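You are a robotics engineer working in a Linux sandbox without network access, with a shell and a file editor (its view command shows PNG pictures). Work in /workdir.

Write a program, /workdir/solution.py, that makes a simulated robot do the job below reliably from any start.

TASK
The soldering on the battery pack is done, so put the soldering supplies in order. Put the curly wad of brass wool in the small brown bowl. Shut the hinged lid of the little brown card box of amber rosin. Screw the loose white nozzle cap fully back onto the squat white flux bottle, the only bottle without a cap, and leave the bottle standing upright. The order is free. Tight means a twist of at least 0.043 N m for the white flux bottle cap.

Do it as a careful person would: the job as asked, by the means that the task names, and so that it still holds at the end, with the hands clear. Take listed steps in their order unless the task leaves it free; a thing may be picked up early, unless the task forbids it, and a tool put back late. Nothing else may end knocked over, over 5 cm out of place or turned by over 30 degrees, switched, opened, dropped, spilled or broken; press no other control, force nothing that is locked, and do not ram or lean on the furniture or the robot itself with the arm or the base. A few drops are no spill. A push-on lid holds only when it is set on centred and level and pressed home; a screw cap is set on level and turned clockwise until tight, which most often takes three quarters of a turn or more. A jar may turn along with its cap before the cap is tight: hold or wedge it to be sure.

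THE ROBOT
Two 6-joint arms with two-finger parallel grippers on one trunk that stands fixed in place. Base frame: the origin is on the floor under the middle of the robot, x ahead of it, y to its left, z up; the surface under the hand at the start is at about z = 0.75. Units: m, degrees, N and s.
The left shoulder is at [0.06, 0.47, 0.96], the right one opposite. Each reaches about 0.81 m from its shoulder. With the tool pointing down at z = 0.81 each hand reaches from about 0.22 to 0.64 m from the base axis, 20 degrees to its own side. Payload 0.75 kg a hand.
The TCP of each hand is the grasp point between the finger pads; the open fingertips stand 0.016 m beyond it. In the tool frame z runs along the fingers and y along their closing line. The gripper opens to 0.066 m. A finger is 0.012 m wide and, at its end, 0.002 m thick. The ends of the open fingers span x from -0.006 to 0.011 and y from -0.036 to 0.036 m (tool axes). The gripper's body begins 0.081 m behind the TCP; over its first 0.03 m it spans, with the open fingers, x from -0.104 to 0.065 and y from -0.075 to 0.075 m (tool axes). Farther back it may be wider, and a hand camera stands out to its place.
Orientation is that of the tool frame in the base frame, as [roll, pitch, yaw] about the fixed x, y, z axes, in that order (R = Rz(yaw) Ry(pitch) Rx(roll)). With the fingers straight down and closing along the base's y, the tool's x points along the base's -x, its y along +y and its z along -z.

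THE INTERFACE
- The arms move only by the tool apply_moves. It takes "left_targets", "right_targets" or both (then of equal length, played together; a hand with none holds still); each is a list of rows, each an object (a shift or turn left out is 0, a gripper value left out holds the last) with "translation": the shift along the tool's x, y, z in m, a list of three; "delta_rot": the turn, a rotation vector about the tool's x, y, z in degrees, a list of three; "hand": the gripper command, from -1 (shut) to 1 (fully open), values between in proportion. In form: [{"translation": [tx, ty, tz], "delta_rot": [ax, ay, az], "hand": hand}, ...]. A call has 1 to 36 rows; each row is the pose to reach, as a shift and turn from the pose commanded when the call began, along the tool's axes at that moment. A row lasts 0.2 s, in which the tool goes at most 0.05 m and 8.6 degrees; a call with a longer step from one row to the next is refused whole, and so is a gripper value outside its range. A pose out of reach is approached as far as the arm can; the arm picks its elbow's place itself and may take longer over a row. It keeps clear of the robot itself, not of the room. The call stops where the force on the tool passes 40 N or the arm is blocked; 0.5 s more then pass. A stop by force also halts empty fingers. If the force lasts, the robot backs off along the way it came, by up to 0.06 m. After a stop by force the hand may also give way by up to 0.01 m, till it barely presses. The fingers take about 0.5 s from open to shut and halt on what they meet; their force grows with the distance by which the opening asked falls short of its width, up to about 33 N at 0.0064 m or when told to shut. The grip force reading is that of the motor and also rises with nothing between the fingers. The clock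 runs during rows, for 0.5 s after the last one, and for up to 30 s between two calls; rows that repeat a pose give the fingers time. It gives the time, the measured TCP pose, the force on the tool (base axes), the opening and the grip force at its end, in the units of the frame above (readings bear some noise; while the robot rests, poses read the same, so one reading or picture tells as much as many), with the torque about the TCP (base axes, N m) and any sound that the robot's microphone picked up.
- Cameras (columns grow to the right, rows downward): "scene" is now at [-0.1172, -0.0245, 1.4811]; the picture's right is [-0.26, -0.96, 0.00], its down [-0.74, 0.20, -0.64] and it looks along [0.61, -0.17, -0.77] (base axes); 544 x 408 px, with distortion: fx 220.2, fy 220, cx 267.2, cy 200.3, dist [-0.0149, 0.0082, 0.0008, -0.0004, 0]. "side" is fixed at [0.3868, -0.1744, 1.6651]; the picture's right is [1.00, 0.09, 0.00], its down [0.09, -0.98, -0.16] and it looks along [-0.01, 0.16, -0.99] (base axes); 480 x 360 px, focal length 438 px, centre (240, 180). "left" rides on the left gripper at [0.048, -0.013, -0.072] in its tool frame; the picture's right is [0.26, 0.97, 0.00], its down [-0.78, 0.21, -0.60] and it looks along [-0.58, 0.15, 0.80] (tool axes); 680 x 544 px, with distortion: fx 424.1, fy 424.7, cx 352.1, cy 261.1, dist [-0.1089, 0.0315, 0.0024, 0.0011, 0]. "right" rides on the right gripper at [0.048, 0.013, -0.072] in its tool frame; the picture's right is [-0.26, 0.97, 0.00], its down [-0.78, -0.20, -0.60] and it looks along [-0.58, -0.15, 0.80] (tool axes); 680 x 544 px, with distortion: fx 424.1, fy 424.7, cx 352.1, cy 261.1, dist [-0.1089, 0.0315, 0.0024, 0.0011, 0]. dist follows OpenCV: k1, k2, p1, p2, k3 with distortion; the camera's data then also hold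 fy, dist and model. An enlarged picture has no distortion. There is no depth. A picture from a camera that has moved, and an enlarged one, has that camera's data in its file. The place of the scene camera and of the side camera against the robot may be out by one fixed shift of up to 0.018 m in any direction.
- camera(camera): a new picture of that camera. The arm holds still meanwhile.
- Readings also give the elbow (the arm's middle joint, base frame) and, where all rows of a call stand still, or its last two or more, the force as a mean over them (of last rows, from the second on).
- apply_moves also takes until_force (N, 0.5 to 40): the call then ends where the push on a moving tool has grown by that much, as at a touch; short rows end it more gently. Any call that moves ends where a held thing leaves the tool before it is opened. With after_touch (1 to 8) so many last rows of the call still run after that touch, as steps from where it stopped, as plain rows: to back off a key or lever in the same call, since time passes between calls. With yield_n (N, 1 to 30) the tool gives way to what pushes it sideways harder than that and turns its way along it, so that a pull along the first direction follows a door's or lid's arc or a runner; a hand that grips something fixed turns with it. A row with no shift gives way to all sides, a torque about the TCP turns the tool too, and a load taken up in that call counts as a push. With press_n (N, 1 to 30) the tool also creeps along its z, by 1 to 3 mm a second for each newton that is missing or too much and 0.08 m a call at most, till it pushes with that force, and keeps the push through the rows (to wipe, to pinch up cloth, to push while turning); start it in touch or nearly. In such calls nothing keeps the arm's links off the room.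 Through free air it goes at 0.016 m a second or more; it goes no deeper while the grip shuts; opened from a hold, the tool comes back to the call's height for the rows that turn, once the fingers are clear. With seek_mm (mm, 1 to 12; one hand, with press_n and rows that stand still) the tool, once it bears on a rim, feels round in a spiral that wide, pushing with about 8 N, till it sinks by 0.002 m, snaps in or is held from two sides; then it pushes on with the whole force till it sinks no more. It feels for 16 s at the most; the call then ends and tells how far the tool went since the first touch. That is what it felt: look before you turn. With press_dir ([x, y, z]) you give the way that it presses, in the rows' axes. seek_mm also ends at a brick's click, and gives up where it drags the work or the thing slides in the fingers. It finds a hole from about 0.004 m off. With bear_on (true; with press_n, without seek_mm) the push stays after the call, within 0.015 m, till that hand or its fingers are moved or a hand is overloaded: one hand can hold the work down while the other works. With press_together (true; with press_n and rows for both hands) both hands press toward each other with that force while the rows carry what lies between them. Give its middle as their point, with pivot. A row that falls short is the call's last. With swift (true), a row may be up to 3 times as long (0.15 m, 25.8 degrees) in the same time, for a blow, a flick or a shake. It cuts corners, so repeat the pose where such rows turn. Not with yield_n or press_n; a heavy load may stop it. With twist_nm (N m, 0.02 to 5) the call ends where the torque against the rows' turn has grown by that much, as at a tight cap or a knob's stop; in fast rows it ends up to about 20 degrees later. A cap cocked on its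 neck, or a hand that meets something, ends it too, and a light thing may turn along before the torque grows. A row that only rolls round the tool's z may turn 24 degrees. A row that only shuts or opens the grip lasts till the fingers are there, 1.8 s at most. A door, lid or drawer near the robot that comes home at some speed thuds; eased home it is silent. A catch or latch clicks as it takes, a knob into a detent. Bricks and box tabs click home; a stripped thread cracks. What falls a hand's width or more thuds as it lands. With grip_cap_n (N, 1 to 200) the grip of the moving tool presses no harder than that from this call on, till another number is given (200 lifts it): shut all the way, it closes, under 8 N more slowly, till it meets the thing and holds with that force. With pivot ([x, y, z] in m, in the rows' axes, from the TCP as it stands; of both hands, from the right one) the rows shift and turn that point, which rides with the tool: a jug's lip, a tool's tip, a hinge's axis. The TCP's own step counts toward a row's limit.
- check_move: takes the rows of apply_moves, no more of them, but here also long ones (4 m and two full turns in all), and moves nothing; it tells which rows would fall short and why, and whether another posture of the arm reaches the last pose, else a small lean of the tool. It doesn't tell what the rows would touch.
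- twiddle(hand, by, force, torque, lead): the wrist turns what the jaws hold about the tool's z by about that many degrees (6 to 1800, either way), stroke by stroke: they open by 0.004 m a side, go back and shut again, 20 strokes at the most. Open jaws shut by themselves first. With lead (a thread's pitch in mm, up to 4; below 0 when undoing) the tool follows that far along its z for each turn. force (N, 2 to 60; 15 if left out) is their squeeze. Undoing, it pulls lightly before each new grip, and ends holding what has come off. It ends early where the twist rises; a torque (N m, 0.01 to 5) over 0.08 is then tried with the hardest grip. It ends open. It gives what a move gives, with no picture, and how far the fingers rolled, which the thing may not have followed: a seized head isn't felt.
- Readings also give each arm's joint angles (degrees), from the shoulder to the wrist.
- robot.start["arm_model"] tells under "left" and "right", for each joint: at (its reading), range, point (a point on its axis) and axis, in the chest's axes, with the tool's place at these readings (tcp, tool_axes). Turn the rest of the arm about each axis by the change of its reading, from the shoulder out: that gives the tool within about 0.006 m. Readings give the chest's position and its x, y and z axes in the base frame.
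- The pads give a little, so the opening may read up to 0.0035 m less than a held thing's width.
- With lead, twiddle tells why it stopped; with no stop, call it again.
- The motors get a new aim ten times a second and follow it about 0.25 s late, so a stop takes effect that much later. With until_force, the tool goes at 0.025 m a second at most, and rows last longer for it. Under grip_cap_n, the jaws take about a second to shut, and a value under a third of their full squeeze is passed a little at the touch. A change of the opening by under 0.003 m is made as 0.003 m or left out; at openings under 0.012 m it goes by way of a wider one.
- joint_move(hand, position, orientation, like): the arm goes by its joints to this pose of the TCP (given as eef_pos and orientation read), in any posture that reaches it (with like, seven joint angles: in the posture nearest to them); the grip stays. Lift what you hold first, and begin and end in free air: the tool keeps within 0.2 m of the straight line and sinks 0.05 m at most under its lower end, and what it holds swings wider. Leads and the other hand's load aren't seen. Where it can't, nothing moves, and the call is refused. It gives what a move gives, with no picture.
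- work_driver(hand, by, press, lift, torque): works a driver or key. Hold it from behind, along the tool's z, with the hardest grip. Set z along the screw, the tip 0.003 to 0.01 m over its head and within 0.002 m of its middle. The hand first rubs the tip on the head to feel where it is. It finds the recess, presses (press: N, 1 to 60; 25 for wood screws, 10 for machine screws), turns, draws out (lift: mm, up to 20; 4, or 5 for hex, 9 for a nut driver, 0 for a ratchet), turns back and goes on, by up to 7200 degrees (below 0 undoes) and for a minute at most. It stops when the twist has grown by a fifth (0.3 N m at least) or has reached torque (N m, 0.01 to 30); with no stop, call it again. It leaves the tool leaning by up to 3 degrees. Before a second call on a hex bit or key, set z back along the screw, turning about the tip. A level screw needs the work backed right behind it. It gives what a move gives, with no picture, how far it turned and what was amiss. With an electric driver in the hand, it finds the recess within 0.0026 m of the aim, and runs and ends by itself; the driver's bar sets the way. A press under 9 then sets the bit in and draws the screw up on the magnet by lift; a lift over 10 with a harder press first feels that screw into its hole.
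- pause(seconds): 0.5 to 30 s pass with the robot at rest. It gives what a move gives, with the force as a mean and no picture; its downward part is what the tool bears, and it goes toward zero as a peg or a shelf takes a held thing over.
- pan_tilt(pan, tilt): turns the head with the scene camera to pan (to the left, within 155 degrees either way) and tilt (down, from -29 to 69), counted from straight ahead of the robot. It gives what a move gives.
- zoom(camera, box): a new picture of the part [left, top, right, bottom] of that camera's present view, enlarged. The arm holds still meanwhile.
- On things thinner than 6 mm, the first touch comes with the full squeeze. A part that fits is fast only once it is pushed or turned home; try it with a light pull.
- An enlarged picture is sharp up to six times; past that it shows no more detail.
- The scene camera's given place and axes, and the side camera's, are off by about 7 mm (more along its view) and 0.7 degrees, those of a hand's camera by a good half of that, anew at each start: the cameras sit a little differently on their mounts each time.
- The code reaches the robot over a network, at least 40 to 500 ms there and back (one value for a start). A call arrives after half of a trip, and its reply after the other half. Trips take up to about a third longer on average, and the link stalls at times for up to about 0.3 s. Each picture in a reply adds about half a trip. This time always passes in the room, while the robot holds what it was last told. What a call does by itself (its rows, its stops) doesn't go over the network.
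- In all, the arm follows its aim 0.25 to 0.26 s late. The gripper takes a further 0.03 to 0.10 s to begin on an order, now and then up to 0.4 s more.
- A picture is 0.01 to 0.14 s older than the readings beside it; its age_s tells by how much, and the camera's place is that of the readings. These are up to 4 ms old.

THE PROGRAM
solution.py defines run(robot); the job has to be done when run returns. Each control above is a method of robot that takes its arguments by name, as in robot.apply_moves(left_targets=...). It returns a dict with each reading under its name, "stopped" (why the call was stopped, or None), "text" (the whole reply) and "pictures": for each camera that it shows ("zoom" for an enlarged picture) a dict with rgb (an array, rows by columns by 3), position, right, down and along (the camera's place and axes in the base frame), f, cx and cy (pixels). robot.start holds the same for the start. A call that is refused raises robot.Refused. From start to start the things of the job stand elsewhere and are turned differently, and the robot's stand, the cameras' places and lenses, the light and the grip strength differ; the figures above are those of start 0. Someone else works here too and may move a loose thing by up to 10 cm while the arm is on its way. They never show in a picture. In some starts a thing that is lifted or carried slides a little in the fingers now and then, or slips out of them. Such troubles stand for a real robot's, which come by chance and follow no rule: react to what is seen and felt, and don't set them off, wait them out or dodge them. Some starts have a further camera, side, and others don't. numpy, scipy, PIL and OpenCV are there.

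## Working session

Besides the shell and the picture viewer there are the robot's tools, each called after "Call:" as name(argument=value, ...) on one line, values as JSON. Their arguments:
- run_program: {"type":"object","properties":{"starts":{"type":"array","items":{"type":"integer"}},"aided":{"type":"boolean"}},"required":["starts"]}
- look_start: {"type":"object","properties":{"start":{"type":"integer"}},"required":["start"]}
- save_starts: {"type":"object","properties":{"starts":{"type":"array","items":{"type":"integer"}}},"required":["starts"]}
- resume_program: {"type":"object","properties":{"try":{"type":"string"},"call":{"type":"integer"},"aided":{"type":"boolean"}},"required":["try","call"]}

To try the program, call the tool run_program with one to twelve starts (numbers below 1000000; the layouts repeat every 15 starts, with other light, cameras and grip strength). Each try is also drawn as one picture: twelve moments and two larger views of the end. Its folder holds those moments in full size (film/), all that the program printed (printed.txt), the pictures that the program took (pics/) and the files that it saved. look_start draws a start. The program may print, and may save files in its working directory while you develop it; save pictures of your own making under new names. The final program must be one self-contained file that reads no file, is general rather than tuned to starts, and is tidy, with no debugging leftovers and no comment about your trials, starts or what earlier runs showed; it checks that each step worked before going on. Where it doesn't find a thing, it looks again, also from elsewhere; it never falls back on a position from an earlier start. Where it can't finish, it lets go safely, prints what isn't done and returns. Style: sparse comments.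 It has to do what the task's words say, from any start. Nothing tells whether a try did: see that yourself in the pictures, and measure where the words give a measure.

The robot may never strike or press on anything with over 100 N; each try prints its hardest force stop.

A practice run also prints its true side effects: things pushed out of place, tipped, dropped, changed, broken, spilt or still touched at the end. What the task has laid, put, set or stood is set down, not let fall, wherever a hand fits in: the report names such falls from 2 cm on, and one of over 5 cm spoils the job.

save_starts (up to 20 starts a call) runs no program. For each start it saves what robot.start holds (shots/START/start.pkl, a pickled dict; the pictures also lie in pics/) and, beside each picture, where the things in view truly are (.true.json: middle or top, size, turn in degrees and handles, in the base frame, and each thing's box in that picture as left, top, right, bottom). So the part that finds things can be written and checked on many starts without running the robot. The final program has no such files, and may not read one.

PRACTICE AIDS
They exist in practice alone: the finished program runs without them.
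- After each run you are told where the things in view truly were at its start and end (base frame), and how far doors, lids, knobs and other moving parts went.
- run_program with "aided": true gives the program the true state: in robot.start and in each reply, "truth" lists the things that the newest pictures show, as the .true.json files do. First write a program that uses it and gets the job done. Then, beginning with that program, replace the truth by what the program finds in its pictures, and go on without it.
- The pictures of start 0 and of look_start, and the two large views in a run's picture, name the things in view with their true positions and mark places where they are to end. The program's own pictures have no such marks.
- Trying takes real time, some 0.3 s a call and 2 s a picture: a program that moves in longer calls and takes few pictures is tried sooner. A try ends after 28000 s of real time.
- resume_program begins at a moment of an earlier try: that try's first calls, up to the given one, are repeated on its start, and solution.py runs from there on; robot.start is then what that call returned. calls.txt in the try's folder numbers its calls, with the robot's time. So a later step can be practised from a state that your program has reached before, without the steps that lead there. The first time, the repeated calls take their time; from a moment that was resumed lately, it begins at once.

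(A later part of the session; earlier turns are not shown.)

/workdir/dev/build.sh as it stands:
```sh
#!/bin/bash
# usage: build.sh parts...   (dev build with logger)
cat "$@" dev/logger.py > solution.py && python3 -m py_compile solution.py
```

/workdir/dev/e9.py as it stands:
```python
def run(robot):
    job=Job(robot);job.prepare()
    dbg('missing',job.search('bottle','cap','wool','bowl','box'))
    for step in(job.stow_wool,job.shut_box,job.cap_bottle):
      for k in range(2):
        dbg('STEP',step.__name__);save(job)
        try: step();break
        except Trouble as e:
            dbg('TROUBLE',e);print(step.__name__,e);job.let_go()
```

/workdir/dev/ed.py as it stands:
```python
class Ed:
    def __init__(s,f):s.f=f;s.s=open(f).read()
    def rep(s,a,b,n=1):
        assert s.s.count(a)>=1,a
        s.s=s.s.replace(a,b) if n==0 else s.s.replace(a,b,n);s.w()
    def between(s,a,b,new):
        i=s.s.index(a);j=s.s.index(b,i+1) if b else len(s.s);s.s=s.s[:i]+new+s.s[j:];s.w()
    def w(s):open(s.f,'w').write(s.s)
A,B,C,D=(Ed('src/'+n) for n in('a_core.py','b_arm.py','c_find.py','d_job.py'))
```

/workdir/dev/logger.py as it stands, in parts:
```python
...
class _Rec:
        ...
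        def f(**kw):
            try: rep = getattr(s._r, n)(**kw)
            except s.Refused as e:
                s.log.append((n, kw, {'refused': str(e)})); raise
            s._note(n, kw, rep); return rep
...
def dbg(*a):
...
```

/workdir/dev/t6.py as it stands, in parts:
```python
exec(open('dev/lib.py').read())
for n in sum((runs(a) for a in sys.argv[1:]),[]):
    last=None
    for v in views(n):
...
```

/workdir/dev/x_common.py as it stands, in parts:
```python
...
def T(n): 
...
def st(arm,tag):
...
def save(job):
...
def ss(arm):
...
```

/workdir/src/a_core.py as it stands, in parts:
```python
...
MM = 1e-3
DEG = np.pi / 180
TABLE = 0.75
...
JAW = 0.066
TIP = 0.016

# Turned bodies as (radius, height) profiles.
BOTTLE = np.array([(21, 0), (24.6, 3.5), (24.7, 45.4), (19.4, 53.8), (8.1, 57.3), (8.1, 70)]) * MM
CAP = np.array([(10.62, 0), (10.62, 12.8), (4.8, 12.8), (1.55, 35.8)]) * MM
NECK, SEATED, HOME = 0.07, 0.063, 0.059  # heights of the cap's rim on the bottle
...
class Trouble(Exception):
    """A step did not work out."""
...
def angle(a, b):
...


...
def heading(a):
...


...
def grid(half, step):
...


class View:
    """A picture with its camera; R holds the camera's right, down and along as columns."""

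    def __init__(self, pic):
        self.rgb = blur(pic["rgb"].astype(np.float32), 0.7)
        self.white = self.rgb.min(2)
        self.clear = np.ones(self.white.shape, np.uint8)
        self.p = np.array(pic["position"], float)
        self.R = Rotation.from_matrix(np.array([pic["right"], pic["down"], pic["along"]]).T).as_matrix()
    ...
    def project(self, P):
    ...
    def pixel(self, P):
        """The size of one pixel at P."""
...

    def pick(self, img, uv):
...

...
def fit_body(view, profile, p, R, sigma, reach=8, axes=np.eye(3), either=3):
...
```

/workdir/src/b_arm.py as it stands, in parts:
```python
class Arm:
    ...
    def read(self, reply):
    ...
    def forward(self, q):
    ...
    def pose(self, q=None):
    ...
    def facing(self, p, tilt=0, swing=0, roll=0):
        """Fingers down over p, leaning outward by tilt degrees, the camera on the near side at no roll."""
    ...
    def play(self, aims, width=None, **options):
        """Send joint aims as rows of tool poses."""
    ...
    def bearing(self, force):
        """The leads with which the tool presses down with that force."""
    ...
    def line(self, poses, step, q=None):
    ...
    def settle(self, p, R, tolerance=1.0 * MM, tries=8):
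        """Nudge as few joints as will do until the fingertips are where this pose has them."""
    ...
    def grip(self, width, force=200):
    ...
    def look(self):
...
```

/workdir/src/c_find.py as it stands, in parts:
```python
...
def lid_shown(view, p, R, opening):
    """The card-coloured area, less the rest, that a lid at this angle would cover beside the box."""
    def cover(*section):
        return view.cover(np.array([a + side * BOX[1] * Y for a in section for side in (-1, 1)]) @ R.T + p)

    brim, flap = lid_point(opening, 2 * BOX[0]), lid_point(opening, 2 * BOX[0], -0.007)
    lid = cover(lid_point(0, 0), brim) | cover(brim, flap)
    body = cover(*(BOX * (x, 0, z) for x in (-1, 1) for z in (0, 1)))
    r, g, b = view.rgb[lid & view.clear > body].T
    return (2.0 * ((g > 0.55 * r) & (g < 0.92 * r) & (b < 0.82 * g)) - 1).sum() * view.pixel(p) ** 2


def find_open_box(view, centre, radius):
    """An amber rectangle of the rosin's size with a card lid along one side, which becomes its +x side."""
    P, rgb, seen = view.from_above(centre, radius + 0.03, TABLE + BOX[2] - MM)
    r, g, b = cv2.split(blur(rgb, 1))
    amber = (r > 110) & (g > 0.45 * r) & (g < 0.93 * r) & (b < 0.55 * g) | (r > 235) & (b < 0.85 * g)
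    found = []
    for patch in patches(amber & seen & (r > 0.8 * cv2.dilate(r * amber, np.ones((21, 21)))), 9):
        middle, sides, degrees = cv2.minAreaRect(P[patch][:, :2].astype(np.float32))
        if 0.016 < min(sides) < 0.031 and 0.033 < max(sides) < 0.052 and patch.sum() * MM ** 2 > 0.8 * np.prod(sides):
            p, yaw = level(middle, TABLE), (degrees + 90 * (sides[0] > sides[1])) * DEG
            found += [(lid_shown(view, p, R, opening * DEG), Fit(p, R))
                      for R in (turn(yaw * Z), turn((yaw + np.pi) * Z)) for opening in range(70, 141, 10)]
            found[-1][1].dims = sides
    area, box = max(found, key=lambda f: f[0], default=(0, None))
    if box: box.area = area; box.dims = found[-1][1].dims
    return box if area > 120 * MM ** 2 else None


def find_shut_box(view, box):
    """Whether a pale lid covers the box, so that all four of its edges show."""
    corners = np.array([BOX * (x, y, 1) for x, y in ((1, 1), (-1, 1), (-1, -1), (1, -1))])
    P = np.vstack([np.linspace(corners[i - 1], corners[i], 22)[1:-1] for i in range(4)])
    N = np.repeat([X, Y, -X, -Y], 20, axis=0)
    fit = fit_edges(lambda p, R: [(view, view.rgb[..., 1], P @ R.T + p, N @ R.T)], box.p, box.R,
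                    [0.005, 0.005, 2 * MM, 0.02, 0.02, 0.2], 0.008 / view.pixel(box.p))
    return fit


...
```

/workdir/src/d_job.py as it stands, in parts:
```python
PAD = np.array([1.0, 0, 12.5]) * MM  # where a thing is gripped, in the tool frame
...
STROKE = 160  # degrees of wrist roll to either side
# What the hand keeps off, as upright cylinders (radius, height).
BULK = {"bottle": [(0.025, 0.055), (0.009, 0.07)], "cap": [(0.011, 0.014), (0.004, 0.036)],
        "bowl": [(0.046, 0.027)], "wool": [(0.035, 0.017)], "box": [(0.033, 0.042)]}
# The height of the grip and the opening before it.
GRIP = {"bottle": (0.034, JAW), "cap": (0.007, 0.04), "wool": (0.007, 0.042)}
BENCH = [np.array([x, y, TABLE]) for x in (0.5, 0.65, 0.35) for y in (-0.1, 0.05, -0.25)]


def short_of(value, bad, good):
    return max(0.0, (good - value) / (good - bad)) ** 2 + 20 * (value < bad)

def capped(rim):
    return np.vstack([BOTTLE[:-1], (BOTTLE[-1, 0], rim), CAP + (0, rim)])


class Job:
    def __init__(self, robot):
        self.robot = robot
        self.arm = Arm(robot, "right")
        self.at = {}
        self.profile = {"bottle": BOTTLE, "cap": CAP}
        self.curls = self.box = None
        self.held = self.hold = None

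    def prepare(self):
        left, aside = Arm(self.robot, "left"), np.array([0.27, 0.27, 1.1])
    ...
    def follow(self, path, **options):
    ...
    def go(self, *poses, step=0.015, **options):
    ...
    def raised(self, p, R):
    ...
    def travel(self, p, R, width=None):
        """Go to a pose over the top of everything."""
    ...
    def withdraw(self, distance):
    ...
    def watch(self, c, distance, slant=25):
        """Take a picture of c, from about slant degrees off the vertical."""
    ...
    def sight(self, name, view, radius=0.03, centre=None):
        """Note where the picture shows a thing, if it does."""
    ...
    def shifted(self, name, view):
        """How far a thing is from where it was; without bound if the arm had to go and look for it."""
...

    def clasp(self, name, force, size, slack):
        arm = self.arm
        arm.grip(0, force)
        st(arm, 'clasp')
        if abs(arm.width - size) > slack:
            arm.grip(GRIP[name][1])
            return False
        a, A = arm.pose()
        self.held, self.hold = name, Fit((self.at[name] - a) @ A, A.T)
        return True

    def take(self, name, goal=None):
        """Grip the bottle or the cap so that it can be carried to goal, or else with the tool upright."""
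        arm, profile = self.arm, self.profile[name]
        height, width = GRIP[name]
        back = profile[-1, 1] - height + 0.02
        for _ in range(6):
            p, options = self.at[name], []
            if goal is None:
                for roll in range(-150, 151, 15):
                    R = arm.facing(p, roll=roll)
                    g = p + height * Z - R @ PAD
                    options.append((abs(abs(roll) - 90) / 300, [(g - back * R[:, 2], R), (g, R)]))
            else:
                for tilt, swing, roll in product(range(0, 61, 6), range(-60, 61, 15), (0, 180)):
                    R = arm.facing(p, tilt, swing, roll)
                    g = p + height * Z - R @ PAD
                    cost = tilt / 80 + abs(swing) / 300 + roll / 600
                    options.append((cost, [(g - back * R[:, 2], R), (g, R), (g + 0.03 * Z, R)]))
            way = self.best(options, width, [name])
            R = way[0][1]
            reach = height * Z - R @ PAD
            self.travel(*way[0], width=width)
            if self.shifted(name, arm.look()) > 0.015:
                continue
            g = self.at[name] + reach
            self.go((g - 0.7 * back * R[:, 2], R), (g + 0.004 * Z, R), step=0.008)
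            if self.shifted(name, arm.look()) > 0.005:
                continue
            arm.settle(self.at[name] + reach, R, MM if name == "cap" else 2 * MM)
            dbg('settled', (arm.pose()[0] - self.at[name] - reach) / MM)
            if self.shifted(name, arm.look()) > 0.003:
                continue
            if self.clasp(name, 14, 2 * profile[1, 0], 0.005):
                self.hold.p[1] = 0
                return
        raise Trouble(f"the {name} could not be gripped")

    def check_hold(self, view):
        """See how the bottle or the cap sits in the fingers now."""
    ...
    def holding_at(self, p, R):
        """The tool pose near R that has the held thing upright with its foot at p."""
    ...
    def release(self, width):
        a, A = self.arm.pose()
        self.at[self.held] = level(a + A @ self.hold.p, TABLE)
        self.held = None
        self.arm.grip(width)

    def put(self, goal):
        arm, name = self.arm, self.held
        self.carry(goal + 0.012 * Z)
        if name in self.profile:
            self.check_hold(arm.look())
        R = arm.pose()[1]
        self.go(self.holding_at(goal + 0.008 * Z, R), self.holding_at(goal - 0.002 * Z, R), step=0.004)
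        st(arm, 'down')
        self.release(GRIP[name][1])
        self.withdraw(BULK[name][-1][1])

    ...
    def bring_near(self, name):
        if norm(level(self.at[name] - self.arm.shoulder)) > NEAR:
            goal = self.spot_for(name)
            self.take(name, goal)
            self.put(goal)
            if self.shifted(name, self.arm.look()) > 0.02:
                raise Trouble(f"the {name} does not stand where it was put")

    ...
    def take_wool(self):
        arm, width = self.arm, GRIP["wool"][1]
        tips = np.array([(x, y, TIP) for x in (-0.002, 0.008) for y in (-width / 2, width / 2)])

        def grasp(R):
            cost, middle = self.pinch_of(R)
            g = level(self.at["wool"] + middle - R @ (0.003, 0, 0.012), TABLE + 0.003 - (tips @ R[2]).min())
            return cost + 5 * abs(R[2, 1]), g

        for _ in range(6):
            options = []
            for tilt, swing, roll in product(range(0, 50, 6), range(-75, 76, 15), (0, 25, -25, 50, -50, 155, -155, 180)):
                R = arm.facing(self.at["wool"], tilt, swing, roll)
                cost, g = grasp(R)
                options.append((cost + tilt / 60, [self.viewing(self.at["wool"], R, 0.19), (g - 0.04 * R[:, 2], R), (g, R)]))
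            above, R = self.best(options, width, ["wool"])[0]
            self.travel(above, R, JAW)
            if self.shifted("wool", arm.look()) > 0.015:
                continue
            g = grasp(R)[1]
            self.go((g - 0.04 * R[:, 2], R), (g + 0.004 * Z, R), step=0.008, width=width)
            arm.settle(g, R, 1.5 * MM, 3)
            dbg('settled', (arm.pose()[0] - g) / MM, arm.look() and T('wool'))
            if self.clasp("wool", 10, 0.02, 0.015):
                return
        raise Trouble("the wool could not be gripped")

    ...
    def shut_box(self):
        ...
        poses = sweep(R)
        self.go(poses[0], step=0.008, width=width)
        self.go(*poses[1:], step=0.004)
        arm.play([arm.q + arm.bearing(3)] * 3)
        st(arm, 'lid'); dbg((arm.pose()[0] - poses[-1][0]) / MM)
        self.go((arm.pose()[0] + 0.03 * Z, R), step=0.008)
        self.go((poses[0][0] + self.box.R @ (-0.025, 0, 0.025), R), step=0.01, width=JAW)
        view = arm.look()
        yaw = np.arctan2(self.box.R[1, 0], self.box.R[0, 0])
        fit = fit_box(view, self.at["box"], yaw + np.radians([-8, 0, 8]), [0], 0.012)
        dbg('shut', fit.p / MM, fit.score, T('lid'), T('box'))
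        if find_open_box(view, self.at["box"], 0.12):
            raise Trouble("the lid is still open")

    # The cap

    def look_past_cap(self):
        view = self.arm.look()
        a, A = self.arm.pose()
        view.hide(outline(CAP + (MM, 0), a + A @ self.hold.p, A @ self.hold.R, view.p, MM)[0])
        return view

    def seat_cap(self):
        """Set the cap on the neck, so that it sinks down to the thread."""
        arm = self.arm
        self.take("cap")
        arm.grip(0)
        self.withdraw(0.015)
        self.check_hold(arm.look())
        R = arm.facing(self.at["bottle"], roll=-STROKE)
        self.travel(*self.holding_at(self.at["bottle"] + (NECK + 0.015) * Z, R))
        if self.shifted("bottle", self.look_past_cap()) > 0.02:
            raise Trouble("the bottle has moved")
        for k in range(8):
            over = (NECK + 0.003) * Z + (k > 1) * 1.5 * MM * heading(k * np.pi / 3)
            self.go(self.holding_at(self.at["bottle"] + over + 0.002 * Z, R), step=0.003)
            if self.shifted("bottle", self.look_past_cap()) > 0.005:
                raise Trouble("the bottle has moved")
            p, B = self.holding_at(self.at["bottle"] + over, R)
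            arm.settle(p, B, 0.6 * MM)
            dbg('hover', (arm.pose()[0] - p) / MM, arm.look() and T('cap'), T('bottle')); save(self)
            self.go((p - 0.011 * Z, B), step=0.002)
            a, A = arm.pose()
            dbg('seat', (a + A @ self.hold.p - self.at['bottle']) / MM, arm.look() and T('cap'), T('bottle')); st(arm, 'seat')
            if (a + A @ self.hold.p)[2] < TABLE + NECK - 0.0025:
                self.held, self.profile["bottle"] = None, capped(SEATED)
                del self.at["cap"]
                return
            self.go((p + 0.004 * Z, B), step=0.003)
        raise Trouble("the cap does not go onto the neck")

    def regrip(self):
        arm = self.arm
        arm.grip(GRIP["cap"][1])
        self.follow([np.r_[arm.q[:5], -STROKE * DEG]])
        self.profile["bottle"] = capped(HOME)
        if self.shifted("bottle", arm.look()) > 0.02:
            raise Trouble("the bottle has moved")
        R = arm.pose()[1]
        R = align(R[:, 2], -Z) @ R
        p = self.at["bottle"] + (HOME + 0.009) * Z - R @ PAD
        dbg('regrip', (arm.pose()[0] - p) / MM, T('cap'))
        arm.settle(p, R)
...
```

View /workdir/view/a.png

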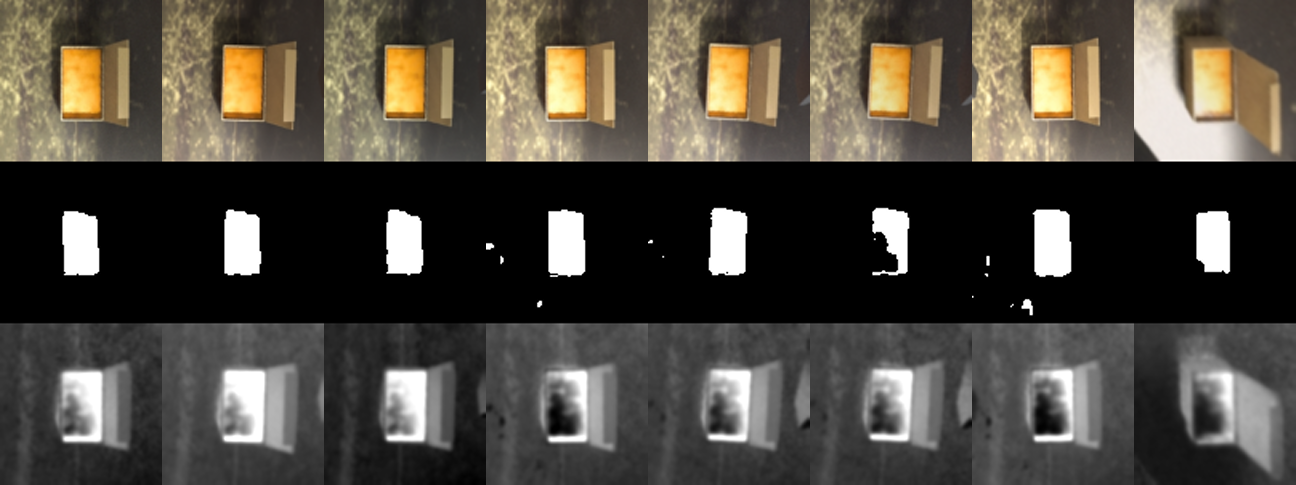

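```bash
cd /workdir; python3 - <<'EOF'
exec(open('dev/ed.py').read())
C.rep('''    """The card-coloured area, less the rest, that a lid at this angle would cover beside the box."""''','''    """The area redder than the bench, less the rest, that a lid at this angle would cover beside the box."""''')
C.between("    r, g, b = view.rgb[lid","\n\n\ndef find_open_box",'''    bench = np.median(view.pick(view.rgb, view.project(p + grid(0.05, 0.005))), (0, 1))
    r, g, _ = (view.rgb[lid & view.clear > body] / (bench + 1)).T
    return np.sign(0.94 * r - g).sum() * view.pixel(p) ** 2''')
C.rep("(r > 235) & (b < 0.85 * g)","(r > 200) & (b < 0.8 * g)")
C.rep("            found[-1][1].dims = sides\n","")
C.rep("; box.dims = found[-1][1].dims","; box.other = max(a for a, f in found if f.R[0] @ box.R[0] < 0)")
C.rep("0.008 / view.pixel(box.p))\n    return fit","0.008 / view.pixel(box.p))\n    dbg('shut', fit.score)\n    return fit.score > 0.55")
C.rep("def find_shut_box(view, box):\n    \"\"\"Whether a pale lid covers the box, so that all four of its edges show.\"\"\"","def box_in_place(view, box):\n    \"\"\"Whether the top edges of the box show where they were.\"\"\"")

D.between("# What the hand keeps","BENCH =",'''# What the hand keeps off, as upright cylinders (radius, height).
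BULK = {"bottle": [(0.025, 0.055), (0.009, 0.07)], "cap": [(0.011, 0.014), (0.004, 0.036)],
        "capped bottle": [(0.025, 0.055), (0.011, 0.098)],
        "bowl": [(0.046, 0.027)], "wool": [(0.035, 0.017)], "box": [(0.033, 0.042)]}
# The height of the grip, the thing's width there and the opening before it.
GRIP = {"bottle": (0.034, 0.049, JAW), "cap": (0.007, 0.021, 0.04), "capped bottle": (HOME + 0.008, 0.021, 0.04),
        "wool": (0.007, 0.02, 0.042)}
PROFILE = {"bottle": BOTTLE, "cap": CAP, "capped bottle": capped(HOME)}
''')
D.between("def capped(rim)","class Job","")
A.rep("class View:",'''def capped(rim):
    return np.vstack([BOTTLE[:-1], (BOTTLE[-1, 0], rim), CAP + (0, rim)])


class View:''')
D.rep('''        self.profile = {"bottle": BOTTLE, "cap": CAP}\n''','')
D.rep("        self.held = self.hold = None\n","        self.held = self.hold = None\n        self.lags = []\n")
D.rep("self.profile","PROFILE",0)
D.rep('''def clasp(self, name, force, size, slack):
        arm = self.arm
''','''def clasp(self, name, force, slack):
        arm, (_, size, width) = self.arm, GRIP[name]
''')
D.rep("arm.grip(GRIP[name][1])","arm.grip(width)")
D.rep("height, width = GRIP[name]","height, _, width = GRIP[name]")
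D.rep("14, 2 * profile[1, 0], 0.005","14, 0.004")
D.rep('"wool", 10, 0.02, 0.015','"wool", 10, 0.014')
D.rep('GRIP["wool"][1]','GRIP["wool"][2]')
D.rep('self.release(GRIP[name][1])','self.release(GRIP[name][2])')
D.between("    def take(self","            way = self.best",'''    def take(self, name, stances):
        """Grip a standing thing in the easiest of some (cost, tilt, swing, roll) stances."""
        arm, (height, _, width) = self.arm, GRIP[name]
        back = PROFILE[name][-1, 1] - height + 0.02
        for _ in range(6):
            options = []
            for cost, *stance in stances:
                R = arm.facing(self.at[name], *stance)
                g = self.at[name] + height * Z - R @ PAD
                options.append((cost, [(g - back * R[:, 2], R), (g, R), (g + 0.02 * Z, R)]))
''')
D.rep('MM if name == "cap" else 2 * MM','2 * MM if name == "bottle" else MM')
D.rep("            self.take(name, goal)\n",'''            self.take(name, [(tilt / 80 + abs(swing) / 300 + roll / 600, tilt, swing, roll)
                             for tilt, swing, roll in product(range(0, 61, 6), range(-60, 61, 15), (0, 180))])
''')
D.between("        yaw = np.arctan2(self.box.R","    # The cap",'''        dbg('LID', T('lid'), T('box'))
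        if self.sight("box", view, 0.12) or not box_in_place(view, self.box):
            raise Trouble("the lid did not shut")

''')
D.between("    def seat_cap(",None,'''    def seat_cap(self):
        """Set the cap on the neck, so that it sinks down to the thread."""
        arm = self.arm
        self.take("cap", [(abs(roll + 90) / 600, 0, 0, roll) for roll in range(-150, 151, 15)])
        arm.grip(0)
        R = arm.facing(self.at["bottle"], roll=-STROKE)
        above, aside = (NECK + 0.012) * Z, 0.035 * R[:, 0]
        self.travel(*self.holding_at(self.at["bottle"] + above + aside, R))
        for k in range(8):
            self.check_hold(arm.look())
            if angle(self.hold.axis, -Z) > 3.5 * DEG or abs(self.hold.p[0] - PAD[0]) > 0.003:
                raise Trouble("the cap sits askew in the fingers")
            for over, slack in ((above, 0.02), ((NECK + 0.005) * Z, 0.005)):
                self.go(self.holding_at(self.at["bottle"] + over, R), step=0.004)
                if self.shifted("bottle", self.look_past_cap()) > slack:
                    raise Trouble("the bottle has moved")
            # The last stretch is made with the shoulder alone, so that friction holds the other joints still.
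            mouth = self.at["bottle"] + NECK * Z + (k > 1) * 1.3 * MM * heading(2.4 * k)
            entry = arm.line([self.holding_at(mouth, R)], 0.02)[-1]
            rise = np.eye(6)[1] / arm.forward(entry)[2][2, 1]
            arm.settle(*arm.pose(entry + 0.0025 * rise), 0.6 * MM)
            dbg('hover', (arm.pose()[0] - arm.pose(entry + 0.0025 * rise)[0]) / MM, arm.look() and T('cap'), T('bottle'))
            self.follow([arm.q - depth * rise for depth in (0.004, 0.008, 0.012)])
            a, A = arm.pose()
            dbg('seat', (a + A @ self.hold.p - self.at['bottle']) / MM, arm.look() and T('cap'), T('bottle')); st(arm, 'st')
            if (a + A @ self.hold.p)[2] < TABLE + (NECK + SEATED) / 2:
                self.at["capped bottle"] = self.at.pop("bottle")
                del self.at["cap"]
                self.held, self.lags = "capped bottle", []
                return
            self.go(self.holding_at(self.at["bottle"] + above, R), step=0.004)
            self.go(self.holding_at(self.at["bottle"] + above + aside, R))
        raise Trouble("the cap does not go onto the neck")

    def screw_cap(self):
        """Turn the cap clockwise for one stroke, wedging the bottle on the bench; tell whether it is tight."""
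        arm, base = self.arm, self.arm.q
        while arm.q[5] < (STROKE - 10) * DEG:
            aim = base + arm.bearing(np.clip(len(self.lags) - 7, 8, 16))
            aim[5] = arm.q[5] + 20 * DEG
            stop = arm.play([aim])
            ss(arm)
            if stop:
                raise Trouble("the arm stopped: " + stop)
            # The wrist trails its aim in proportion to the twist; the first, free turns show its own friction.
            self.lags.append(aim[5] - arm.q[5])
            twist = (np.median(self.lags[-5:]) - np.mean(self.lags[:8])) * arm.STIFFNESS[5]
            if len(self.lags) > 10 and twist > 1.8 * TIGHT:
                dbg('lags', np.array(self.lags) / DEG)
                return True
        return False

    def cap_is_home(self):
        view = self.watch(self.at["capped bottle"] + 0.05 * Z, 0.2, 55)
        if self.shifted("capped bottle", view) > 0.02:
            raise Trouble("the bottle has moved")
        fits = {rim: fit_body(view, capped(rim), self.at["capped bottle"], np.eye(3), [0.003] * 3 + [0.01] * 3)
                for rim in np.arange(HOME - MM, NECK, MM)}
        dbg('END', np.array([f.support for f in fits.values()]), T('cap'), T('bottle'))
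        return max(fits, key=lambda rim: fits[rim].support) < (HOME + SEATED) / 2

    def cap_bottle(self):
        if "capped bottle" not in self.at:
            self.bring_near("bottle")
            self.bring_near("cap")
            self.seat_cap()
        for _ in range(3):
            if not self.held:
                self.take("capped bottle", [(0, 0, 0, -STROKE)])
            save(self)
            tight = self.screw_cap()
            self.release(GRIP["cap"][2])
            self.withdraw(0.045)
            if tight and self.cap_is_home():
                return
        raise Trouble("the cap does not come tight")

    def let_go(self):
        arm = self.arm
        if self.held in ("bottle", "cap", "wool"):
            arm.play([arm.aim] * 3)
            st(arm, 'letgo')
            try:
                if arm.width > 0.004:
                    self.put(self.at[self.held])
            except Trouble:
                pass
        self.held = None
        arm.grip(min(JAW, arm.width + 0.02))
        self.go(self.raised(*arm.pose()))
''')
A.rep("TIP = 0.016\n","TIP = 0.016\nTIGHT = 0.043\n")
EOF
sed -i 's/np.array(f.dims)\/MM,int(f.area\/MM\*\*2).*$/int(f.area\/MM**2),int(f.other\/MM**2))/; /elif vis and last/d' dev/t6.py; python3 dev/t6.py '018*[57]'
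dev/build.sh src/*.py dev/x_common.py dev/e9.py
```

```text
018.5:15 slant 38 OK [-3.87 -7.78] 3 723 -138
018.5:32 slant 53 OK [-18.56  -4.6 ] 0 992 -165
018.5:35 slant 44 OK [-6.11 -0.72] 4 463 1
018.5:61 slant 3 OK [ 6.25 -5.91] 0 431 -90
018.5:62 slant 3 OK [ 6.25 -5.91] 0 424 -88
018.7:15 slant 39 OK [-1.88 -2.91] 0 622 -173
018.7:32 slant 52 OK [ 0.31 -3.68] 0 900 -200
018.7:58 slant 2 OK [-2.54 -0.12] 0 332 -87
018.7:59 slant 2 OK [-2.04 -0.62] 0 174 -94
```

Call:
run_program(starts=[1,3,5,6,8], aided=true)

```text
start 1: the program ran to its end; ended at 318 s after 214 calls; force stops 0; side effects: none; picture: runs/019_start1/film.png
truly, at the start (base frame, m): brass wool wad middle [0.482, -0.034, 0.758], turned 9.0 degrees; brown scrap bowl middle [0.54, -0.311, 0.764], turned 156.0 degrees; rosin box lid middle [0.469, 0.07, 0.779], turned to 110.0 degrees (shut 0.0, open 140.0); white flux bottle middle [0.555, -0.043, 0.785], turned 172.0 degrees; red balance wire middle [0.281, 0.131, 0.798]; white balance wire middle [0.272, 0.115, 0.797]; yellow balance wire middle [0.278, 0.14, 0.795]; bare battery pack middle [0.297, 0.124, 0.773], turned -106.0 degrees; grey power lead middle [0.359, 0.191, 0.779]; work lamp head middle [0.512, 0.243, 0.919], turned to -0.0 degrees (shut -35.0, open 35.0); red power lead middle [0.225, 0.112, 0.79]; solder wire middle [0.413, 0.192, 0.78]; solder spool middle [0.425, 0.19, 0.763], turned -90.0 degrees; pink wire offcut middle [0.371, 0.2, 0.751]; rosin box middle [0.45, 0.07, 0.757], turned -90.0 degrees; steel tweezers middle [0.287, 0.251, 0.754], turned -69.0 degrees
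truly, at the end (base frame, m): brass wool wad middle [0.532, -0.31, 0.77], turned -10.0 degrees; brown scrap bowl middle [0.539, -0.311, 0.764], turned 155.0 degrees; rosin box lid middle [0.446, 0.069, 0.765], turned to -0.0 degrees (shut 0.0, open 140.0); white flux bottle middle [0.432, -0.133, 0.785], turned 108.0 degrees; white flux bottle cap middle [0.432, -0.133, 0.827], turned -62.0 degrees; iron switch middle [0.304, -0.115, 0.773], turned to -12.0 degrees (shut -12.0, open 12.0); combination pliers middle [0.352, -0.251, 0.758], turned -90.0 degrees; soldering iron middle [0.328, -0.067, 0.76], turned -118.0 degrees; pliers handle middle [0.324, -0.273, 0.758], turned to 0.0 degrees (shut 0.0, open 32.0); iron cord middle [0.331, -0.344, 0.683]; rosin box middle [0.448, 0.069, 0.757], turned -90.0 degrees; work lamp head middle [0.512, 0.243, 0.919], turned to -0.0 degrees (shut -35.0, open 35.0); white balance wire middle [0.272, 0.115, 0.797]; red half case middle [0.35, -0.478, 0.76], turned -87.0 degrees; yellow balance wire middle [0.278, 0.14, 0.795]; red balance wire middle [0.281, 0.131, 0.798]
truly, parts that move: rosin box lid turns from 0 (shut) to 140 (open) degrees: 110 at the start, -0 to 110 on the way, -0 at the end; work lamp head turns from -35 (shut) to 35 (open) degrees: -0 at the start, -0 to -0 on the way, -0 at the end; iron switch turns from -12 (shut) to 12 (open) degrees: -12 at the start, -12 to -12 on the way, -12 at the end; pliers handle turns from 0 (shut) to 32 (open) degrees: 0 at the start, 0 to 0 on the way, 0 at the end; tweezers leg turns from 0 (shut) to 5 (open) degrees: -0 at the start, -0 to -0 on the way, -0 at the end; glue gun trigger turns from 0 (shut) to 20 (open) degrees: -0 at the start, -0 to -0 on the way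, -0 at the end

start 3: the program ran to its end; ended at 350 s after 257 calls; force stops 0; side effects: none; picture: runs/019_start3/film.png
truly, at the start (base frame, m): brass wool wad middle [0.469, -0.04, 0.758], turned -77.0 degrees; brown scrap bowl middle [0.565, -0.246, 0.764], turned -45.0 degrees; rosin box lid middle [0.469, 0.07, 0.779], turned to 110.0 degrees (shut 0.0, open 140.0); white flux bottle middle [0.557, -0.043, 0.785], turned 173.0 degrees; iron switch middle [0.304, -0.115, 0.773], turned to -12.0 degrees (shut -12.0, open 12.0); soldering iron middle [0.328, -0.067, 0.76], turned -118.0 degrees; combination pliers middle [0.352, -0.251, 0.758], turned -90.0 degrees; red balance wire middle [0.281, 0.131, 0.798]; white balance wire middle [0.272, 0.115, 0.797]; pliers handle middle [0.325, -0.273, 0.758], turned to 0.0 degrees (shut 0.0, open 32.0); yellow balance wire middle [0.278, 0.14, 0.795]; red power lead middle [0.225, 0.112, 0.79]; bare battery pack middle [0.297, 0.124, 0.773], turned -106.0 degrees; work lamp head middle [0.512, 0.244, 0.919], turned to -0.0 degrees (shut -35.0, open 35.0); grey power lead middle [0.359, 0.191, 0.779]; solder wire middle [0.413, 0.192, 0.78]
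truly, at the end (base frame, m): brass wool wad middle [0.566, -0.244, 0.772], turned -103.0 degrees; brown scrap bowl middle [0.565, -0.246, 0.764], turned -45.0 degrees; rosin box lid middle [0.448, 0.07, 0.765], turned to -0.0 degrees (shut 0.0, open 140.0); white flux bottle middle [0.451, -0.131, 0.785], turned 86.0 degrees; white flux bottle cap middle [0.451, -0.131, 0.827], turned -145.0 degrees; iron switch middle [0.304, -0.115, 0.773], turned to -12.0 degrees (shut -12.0, open 12.0); combination pliers middle [0.352, -0.251, 0.758], turned -90.0 degrees; soldering iron middle [0.328, -0.067, 0.76], turned -118.0 degrees; pliers handle middle [0.325, -0.273, 0.758], turned to 0.0 degrees (shut 0.0, open 32.0); iron cord middle [0.332, -0.344, 0.683]; rosin box middle [0.45, 0.07, 0.757], turned -90.0 degrees; work lamp head middle [0.512, 0.244, 0.919], turned to -0.0 degrees (shut -35.0, open 35.0); white balance wire middle [0.272, 0.115, 0.797]; bare battery pack middle [0.297, 0.124, 0.773], turned -106.0 degrees; red balance wire middle [0.281, 0.131, 0.798]; yellow balance wire middle [0.278, 0.14, 0.795]
truly, parts that move: rosin box lid turns from 0 (shut) to 140 (open) degrees: 110 at the start, -0 to 110 on the way, -0 at the end; iron switch turns from -12 (shut) to 12 (open) degrees: -12 at the start, -12 to -12 on the way, -12 at the end; pliers handle turns from 0 (shut) to 32 (open) degrees: 0 at the start, 0 to 0 on the way, 0 at the end; work lamp head turns from -35 (shut) to 35 (open) degrees: -0 at the start, -0 to -0 on the way, -0 at the end; tweezers leg turns from 0 (shut) to 5 (open) degrees: -0 at the start, -0 to -0 on the way, -0 at the end; glue gun trigger turns from 0 (shut) to 20 (open) degrees: -0 at the start, -0 to -0 on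 the way, -0 at the end
shut_box the lid did not shut
shut_box the box is nowhere to be seen

start 5: the program ran to its end; ended at 428 s after 280 calls; force stops 0; side effects: none; picture: runs/019_start5/film.png
truly, at the start (base frame, m): brass wool wad middle [0.445, -0.048, 0.758], turned -156.0 degrees; brown scrap bowl middle [0.568, -0.283, 0.764], turned -91.0 degrees; rosin box lid middle [0.469, 0.07, 0.779], turned to 110.0 degrees (shut 0.0, open 140.0); white flux bottle middle [0.527, -0.054, 0.785], turned 88.0 degrees; work lamp head middle [0.512, 0.243, 0.919], turned to -0.0 degrees (shut -35.0, open 35.0); solder wire middle [0.413, 0.192, 0.78]; grey power lead middle [0.359, 0.191, 0.779]; solder spool middle [0.425, 0.19, 0.763], turned -90.0 degrees; bare battery pack middle [0.297, 0.124, 0.773], turned -106.0 degrees; pink wire offcut middle [0.371, 0.2, 0.751]; rosin box middle [0.45, 0.07, 0.757], turned -90.0 degrees; battery case lid middle [0.402, 0.272, 0.765], turned 88.0 degrees; red power lead middle [0.225, 0.112, 0.79]; steel tweezers middle [0.287, 0.251, 0.754], turned -69.0 degrees; tweezers leg middle [0.287, 0.237, 0.754], turned to -0.0 degrees (shut 0.0, open 5.0); glue gun cord middle [0.398, 0.302, 0.751]
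truly, at the end (base frame, m): brass wool wad middle [0.571, -0.284, 0.772], turned 177.0 degrees; brown scrap bowl middle [0.569, -0.283, 0.764], turned -91.0 degrees; rosin box lid middle [0.447, 0.069, 0.765], turned to -0.0 degrees (shut 0.0, open 140.0); white flux bottle middle [0.424, -0.122, 0.785], turned -58.0 degrees; white flux bottle cap middle [0.424, -0.122, 0.827], turned -162.0 degrees; iron switch middle [0.304, -0.115, 0.773], turned to -12.0 degrees (shut -12.0, open 12.0); combination pliers middle [0.352, -0.251, 0.758], turned -90.0 degrees; soldering iron middle [0.328, -0.067, 0.76], turned -118.0 degrees; pliers handle middle [0.324, -0.273, 0.758], turned to 0.0 degrees (shut 0.0, open 32.0); iron cord middle [0.331, -0.344, 0.683]; rosin box middle [0.449, 0.069, 0.757], turned -90.0 degrees; work lamp head middle [0.512, 0.243, 0.919], turned to -0.0 degrees (shut -35.0, open 35.0); bare battery pack middle [0.297, 0.124, 0.773], turned -106.0 degrees; red power lead middle [0.225, 0.112, 0.79]; red half case middle [0.35, -0.478, 0.76], turned -87.0 degrees; grey power lead middle [0.359, 0.191, 0.779]
truly, parts that move: rosin box lid turns from 0 (shut) to 140 (open) degrees: 110 at the start, -0 to 110 on the way, -0 at the end; work lamp head turns from -35 (shut) to 35 (open) degrees: -0 at the start, -0 to -0 on the way, -0 at the end; tweezers leg turns from 0 (shut) to 5 (open) degrees: -0 at the start, -0 to -0 on the way, -0 at the end; iron switch turns from -12 (shut) to 12 (open) degrees: -12 at the start, -12 to -12 on the way, -12 at the end; pliers handle turns from 0 (shut) to 32 (open) degrees: 0 at the start, 0 to 0 on the way, 0 at the end; glue gun trigger turns from 0 (shut) to 20 (open) degrees: -0 at the start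, -0 to -0 on the way, -0 at the end
shut_box the box does not stay put

start 6: the program ran to its end; ended at 379 s after 268 calls; force stops 1, the hardest at 40 N; side effects: scrap bowl was pushed out of place; picture: runs/019_start6/film.png
truly, at the start (base frame, m): brass wool wad middle [0.518, -0.029, 0.758], turned -110.0 degrees; brown scrap bowl middle [0.563, -0.26, 0.764], turned 160.0 degrees; rosin box lid middle [0.519, 0.07, 0.779], turned to 110.0 degrees (shut 0.0, open 140.0); white flux bottle middle [0.603, -0.054, 0.785], turned 94.0 degrees; red balance wire middle [0.331, 0.131, 0.798]; white balance wire middle [0.322, 0.115, 0.797]; yellow balance wire middle [0.328, 0.14, 0.795]; red power lead middle [0.275, 0.112, 0.79]; bare battery pack middle [0.347, 0.124, 0.773], turned -106.0 degrees; grey power lead middle [0.409, 0.191, 0.779]; work lamp head middle [0.562, 0.243, 0.919], turned to -0.0 degrees (shut -35.0, open 35.0); iron switch middle [0.354, -0.115, 0.773], turned to -12.0 degrees (shut -12.0, open 12.0); solder wire middle [0.463, 0.192, 0.78]; tweezers leg middle [0.337, 0.237, 0.754], turned to -0.0 degrees (shut 0.0, open 5.0); pink wire offcut middle [0.421, 0.2, 0.751]; soldering iron middle [0.378, -0.067, 0.76], turned -118.0 degrees
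truly, at the end (base frame, m): brass wool wad middle [0.669, -0.162, 0.758], turned 26.0 degrees; brown scrap bowl middle [0.584, -0.343, 0.764], turned 173.0 degrees; rosin box lid middle [0.497, 0.07, 0.765], turned to -0.0 degrees (shut 0.0, open 140.0); white flux bottle middle [0.458, -0.156, 0.785], turned 17.0 degrees; white flux bottle cap middle [0.458, -0.156, 0.827], turned -86.0 degrees; combination pliers middle [0.402, -0.251, 0.758], turned -90.0 degrees; iron switch middle [0.354, -0.115, 0.773], turned to -12.0 degrees (shut -12.0, open 12.0); pliers handle middle [0.374, -0.273, 0.758], turned to 0.0 degrees (shut 0.0, open 32.0); soldering iron middle [0.378, -0.067, 0.76], turned -118.0 degrees; iron cord middle [0.381, -0.344, 0.683]; rosin box middle [0.499, 0.07, 0.757], turned -90.0 degrees; red half case middle [0.4, -0.478, 0.76], turned -87.0 degrees; white balance wire middle [0.322, 0.115, 0.797]; yellow balance wire middle [0.328, 0.14, 0.795]; red balance wire middle [0.331, 0.131, 0.798]; red power lead middle [0.275, 0.112, 0.79]
truly, parts that move: rosin box lid turns from 0 (shut) to 140 (open) degrees: 110 at the start, -0 to 110 on the way, -0 at the end; work lamp head turns from -35 (shut) to 35 (open) degrees: -0 at the start, -0 to -0 on the way, -0 at the end; iron switch turns from -12 (shut) to 12 (open) degrees: -12 at the start, -12 to -12 on the way, -12 at the end; tweezers leg turns from 0 (shut) to 5 (open) degrees: -0 at the start, -0 to -0 on the way, -0 at the end; pliers handle turns from 0 (shut) to 32 (open) degrees: 0 at the start, 0 to 0 on the way, 0 at the end; glue gun trigger turns from 0 (shut) to 20 (open) degrees: -0 at the start, -0 to -0 on the way, -0 at the end
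stow_wool the arm stopped: stopped in row 4 (right hand): the held thing left the tool; the commanded pose is now the measured one
stow_wool there is no free way
shut_box the arm stopped: stopped in row 10 (right hand): the force on the tool passed its limit at 40 N (the readings are from after the stop); the commanded pose is now the measured one

start 8: the program ran to its end; ended at 700 s after 404 calls; force stops 0; side effects: none; picture: runs/019_start8/film.png
truly, at the start (base frame, m): brass wool wad middle [0.477, -0.113, 0.758], turned 171.0 degrees; brown scrap bowl middle [0.537, -0.269, 0.764], turned -55.0 degrees; rosin box lid middle [0.469, 0.07, 0.779], turned to 110.0 degrees (shut 0.0, open 140.0); white flux bottle middle [0.524, -0.025, 0.785], turned 163.0 degrees; iron switch middle [0.304, -0.115, 0.773], turned to -12.0 degrees (shut -12.0, open 12.0); red balance wire middle [0.281, 0.131, 0.798]; white balance wire middle [0.272, 0.115, 0.797]; yellow balance wire middle [0.278, 0.14, 0.795]; soldering iron middle [0.328, -0.067, 0.76], turned -118.0 degrees; red power lead middle [0.225, 0.112, 0.79]; combination pliers middle [0.352, -0.251, 0.758], turned -90.0 degrees; pliers handle middle [0.324, -0.273, 0.758], turned to 0.0 degrees (shut 0.0, open 32.0); bare battery pack middle [0.297, 0.124, 0.773], turned -106.0 degrees; grey power lead middle [0.359, 0.191, 0.779]; work lamp head middle [0.512, 0.243, 0.919], turned to -0.0 degrees (shut -35.0, open 35.0); solder wire middle [0.413, 0.192, 0.78]
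truly, at the end (base frame, m): brass wool wad middle [0.545, -0.268, 0.772], turned 131.0 degrees; brown scrap bowl middle [0.539, -0.266, 0.764], turned -56.0 degrees; rosin box lid middle [0.469, 0.07, 0.779], turned to 110.0 degrees (shut 0.0, open 140.0); white flux bottle middle [0.425, -0.12, 0.785], turned 19.0 degrees; white flux bottle cap middle [0.425, -0.12, 0.827], turned -172.0 degrees; iron switch middle [0.304, -0.115, 0.773], turned to -12.0 degrees (shut -12.0, open 12.0); combination pliers middle [0.352, -0.251, 0.758], turned -90.0 degrees; soldering iron middle [0.328, -0.067, 0.76], turned -118.0 degrees; pliers handle middle [0.324, -0.273, 0.758], turned to 0.0 degrees (shut 0.0, open 32.0); iron cord middle [0.331, -0.344, 0.683]; rosin box middle [0.45, 0.07, 0.757], turned -90.0 degrees; work lamp head middle [0.512, 0.243, 0.919], turned to -0.0 degrees (shut -35.0, open 35.0); white balance wire middle [0.272, 0.115, 0.797]; bare battery pack middle [0.297, 0.124, 0.773], turned -106.0 degrees; red balance wire middle [0.281, 0.131, 0.798]; red power lead middle [0.225, 0.112, 0.79]
truly, parts that move: rosin box lid turns from 0 (shut) to 140 (open) degrees: 110 at the start, 110 to 110 on the way, 110 at the end; iron switch turns from -12 (shut) to 12 (open) degrees: -12 at the start, -12 to -12 on the way, -12 at the end; pliers handle turns from 0 (shut) to 32 (open) degrees: 0 at the start, 0 to 0 on the way, 0 at the end; work lamp head turns from -35 (shut) to 35 (open) degrees: -0 at the start, -0 to -0 on the way, -0 at the end; tweezers leg turns from 0 (shut) to 5 (open) degrees: -0 at the start, -0 to -0 on the way, -0 at the end; glue gun trigger turns from 0 (shut) to 20 (open) degrees: -0 at the start, -0 to -0 on the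 way, -0 at the end
shut_box the box does not stay put
shut_box the box does not stay put
```

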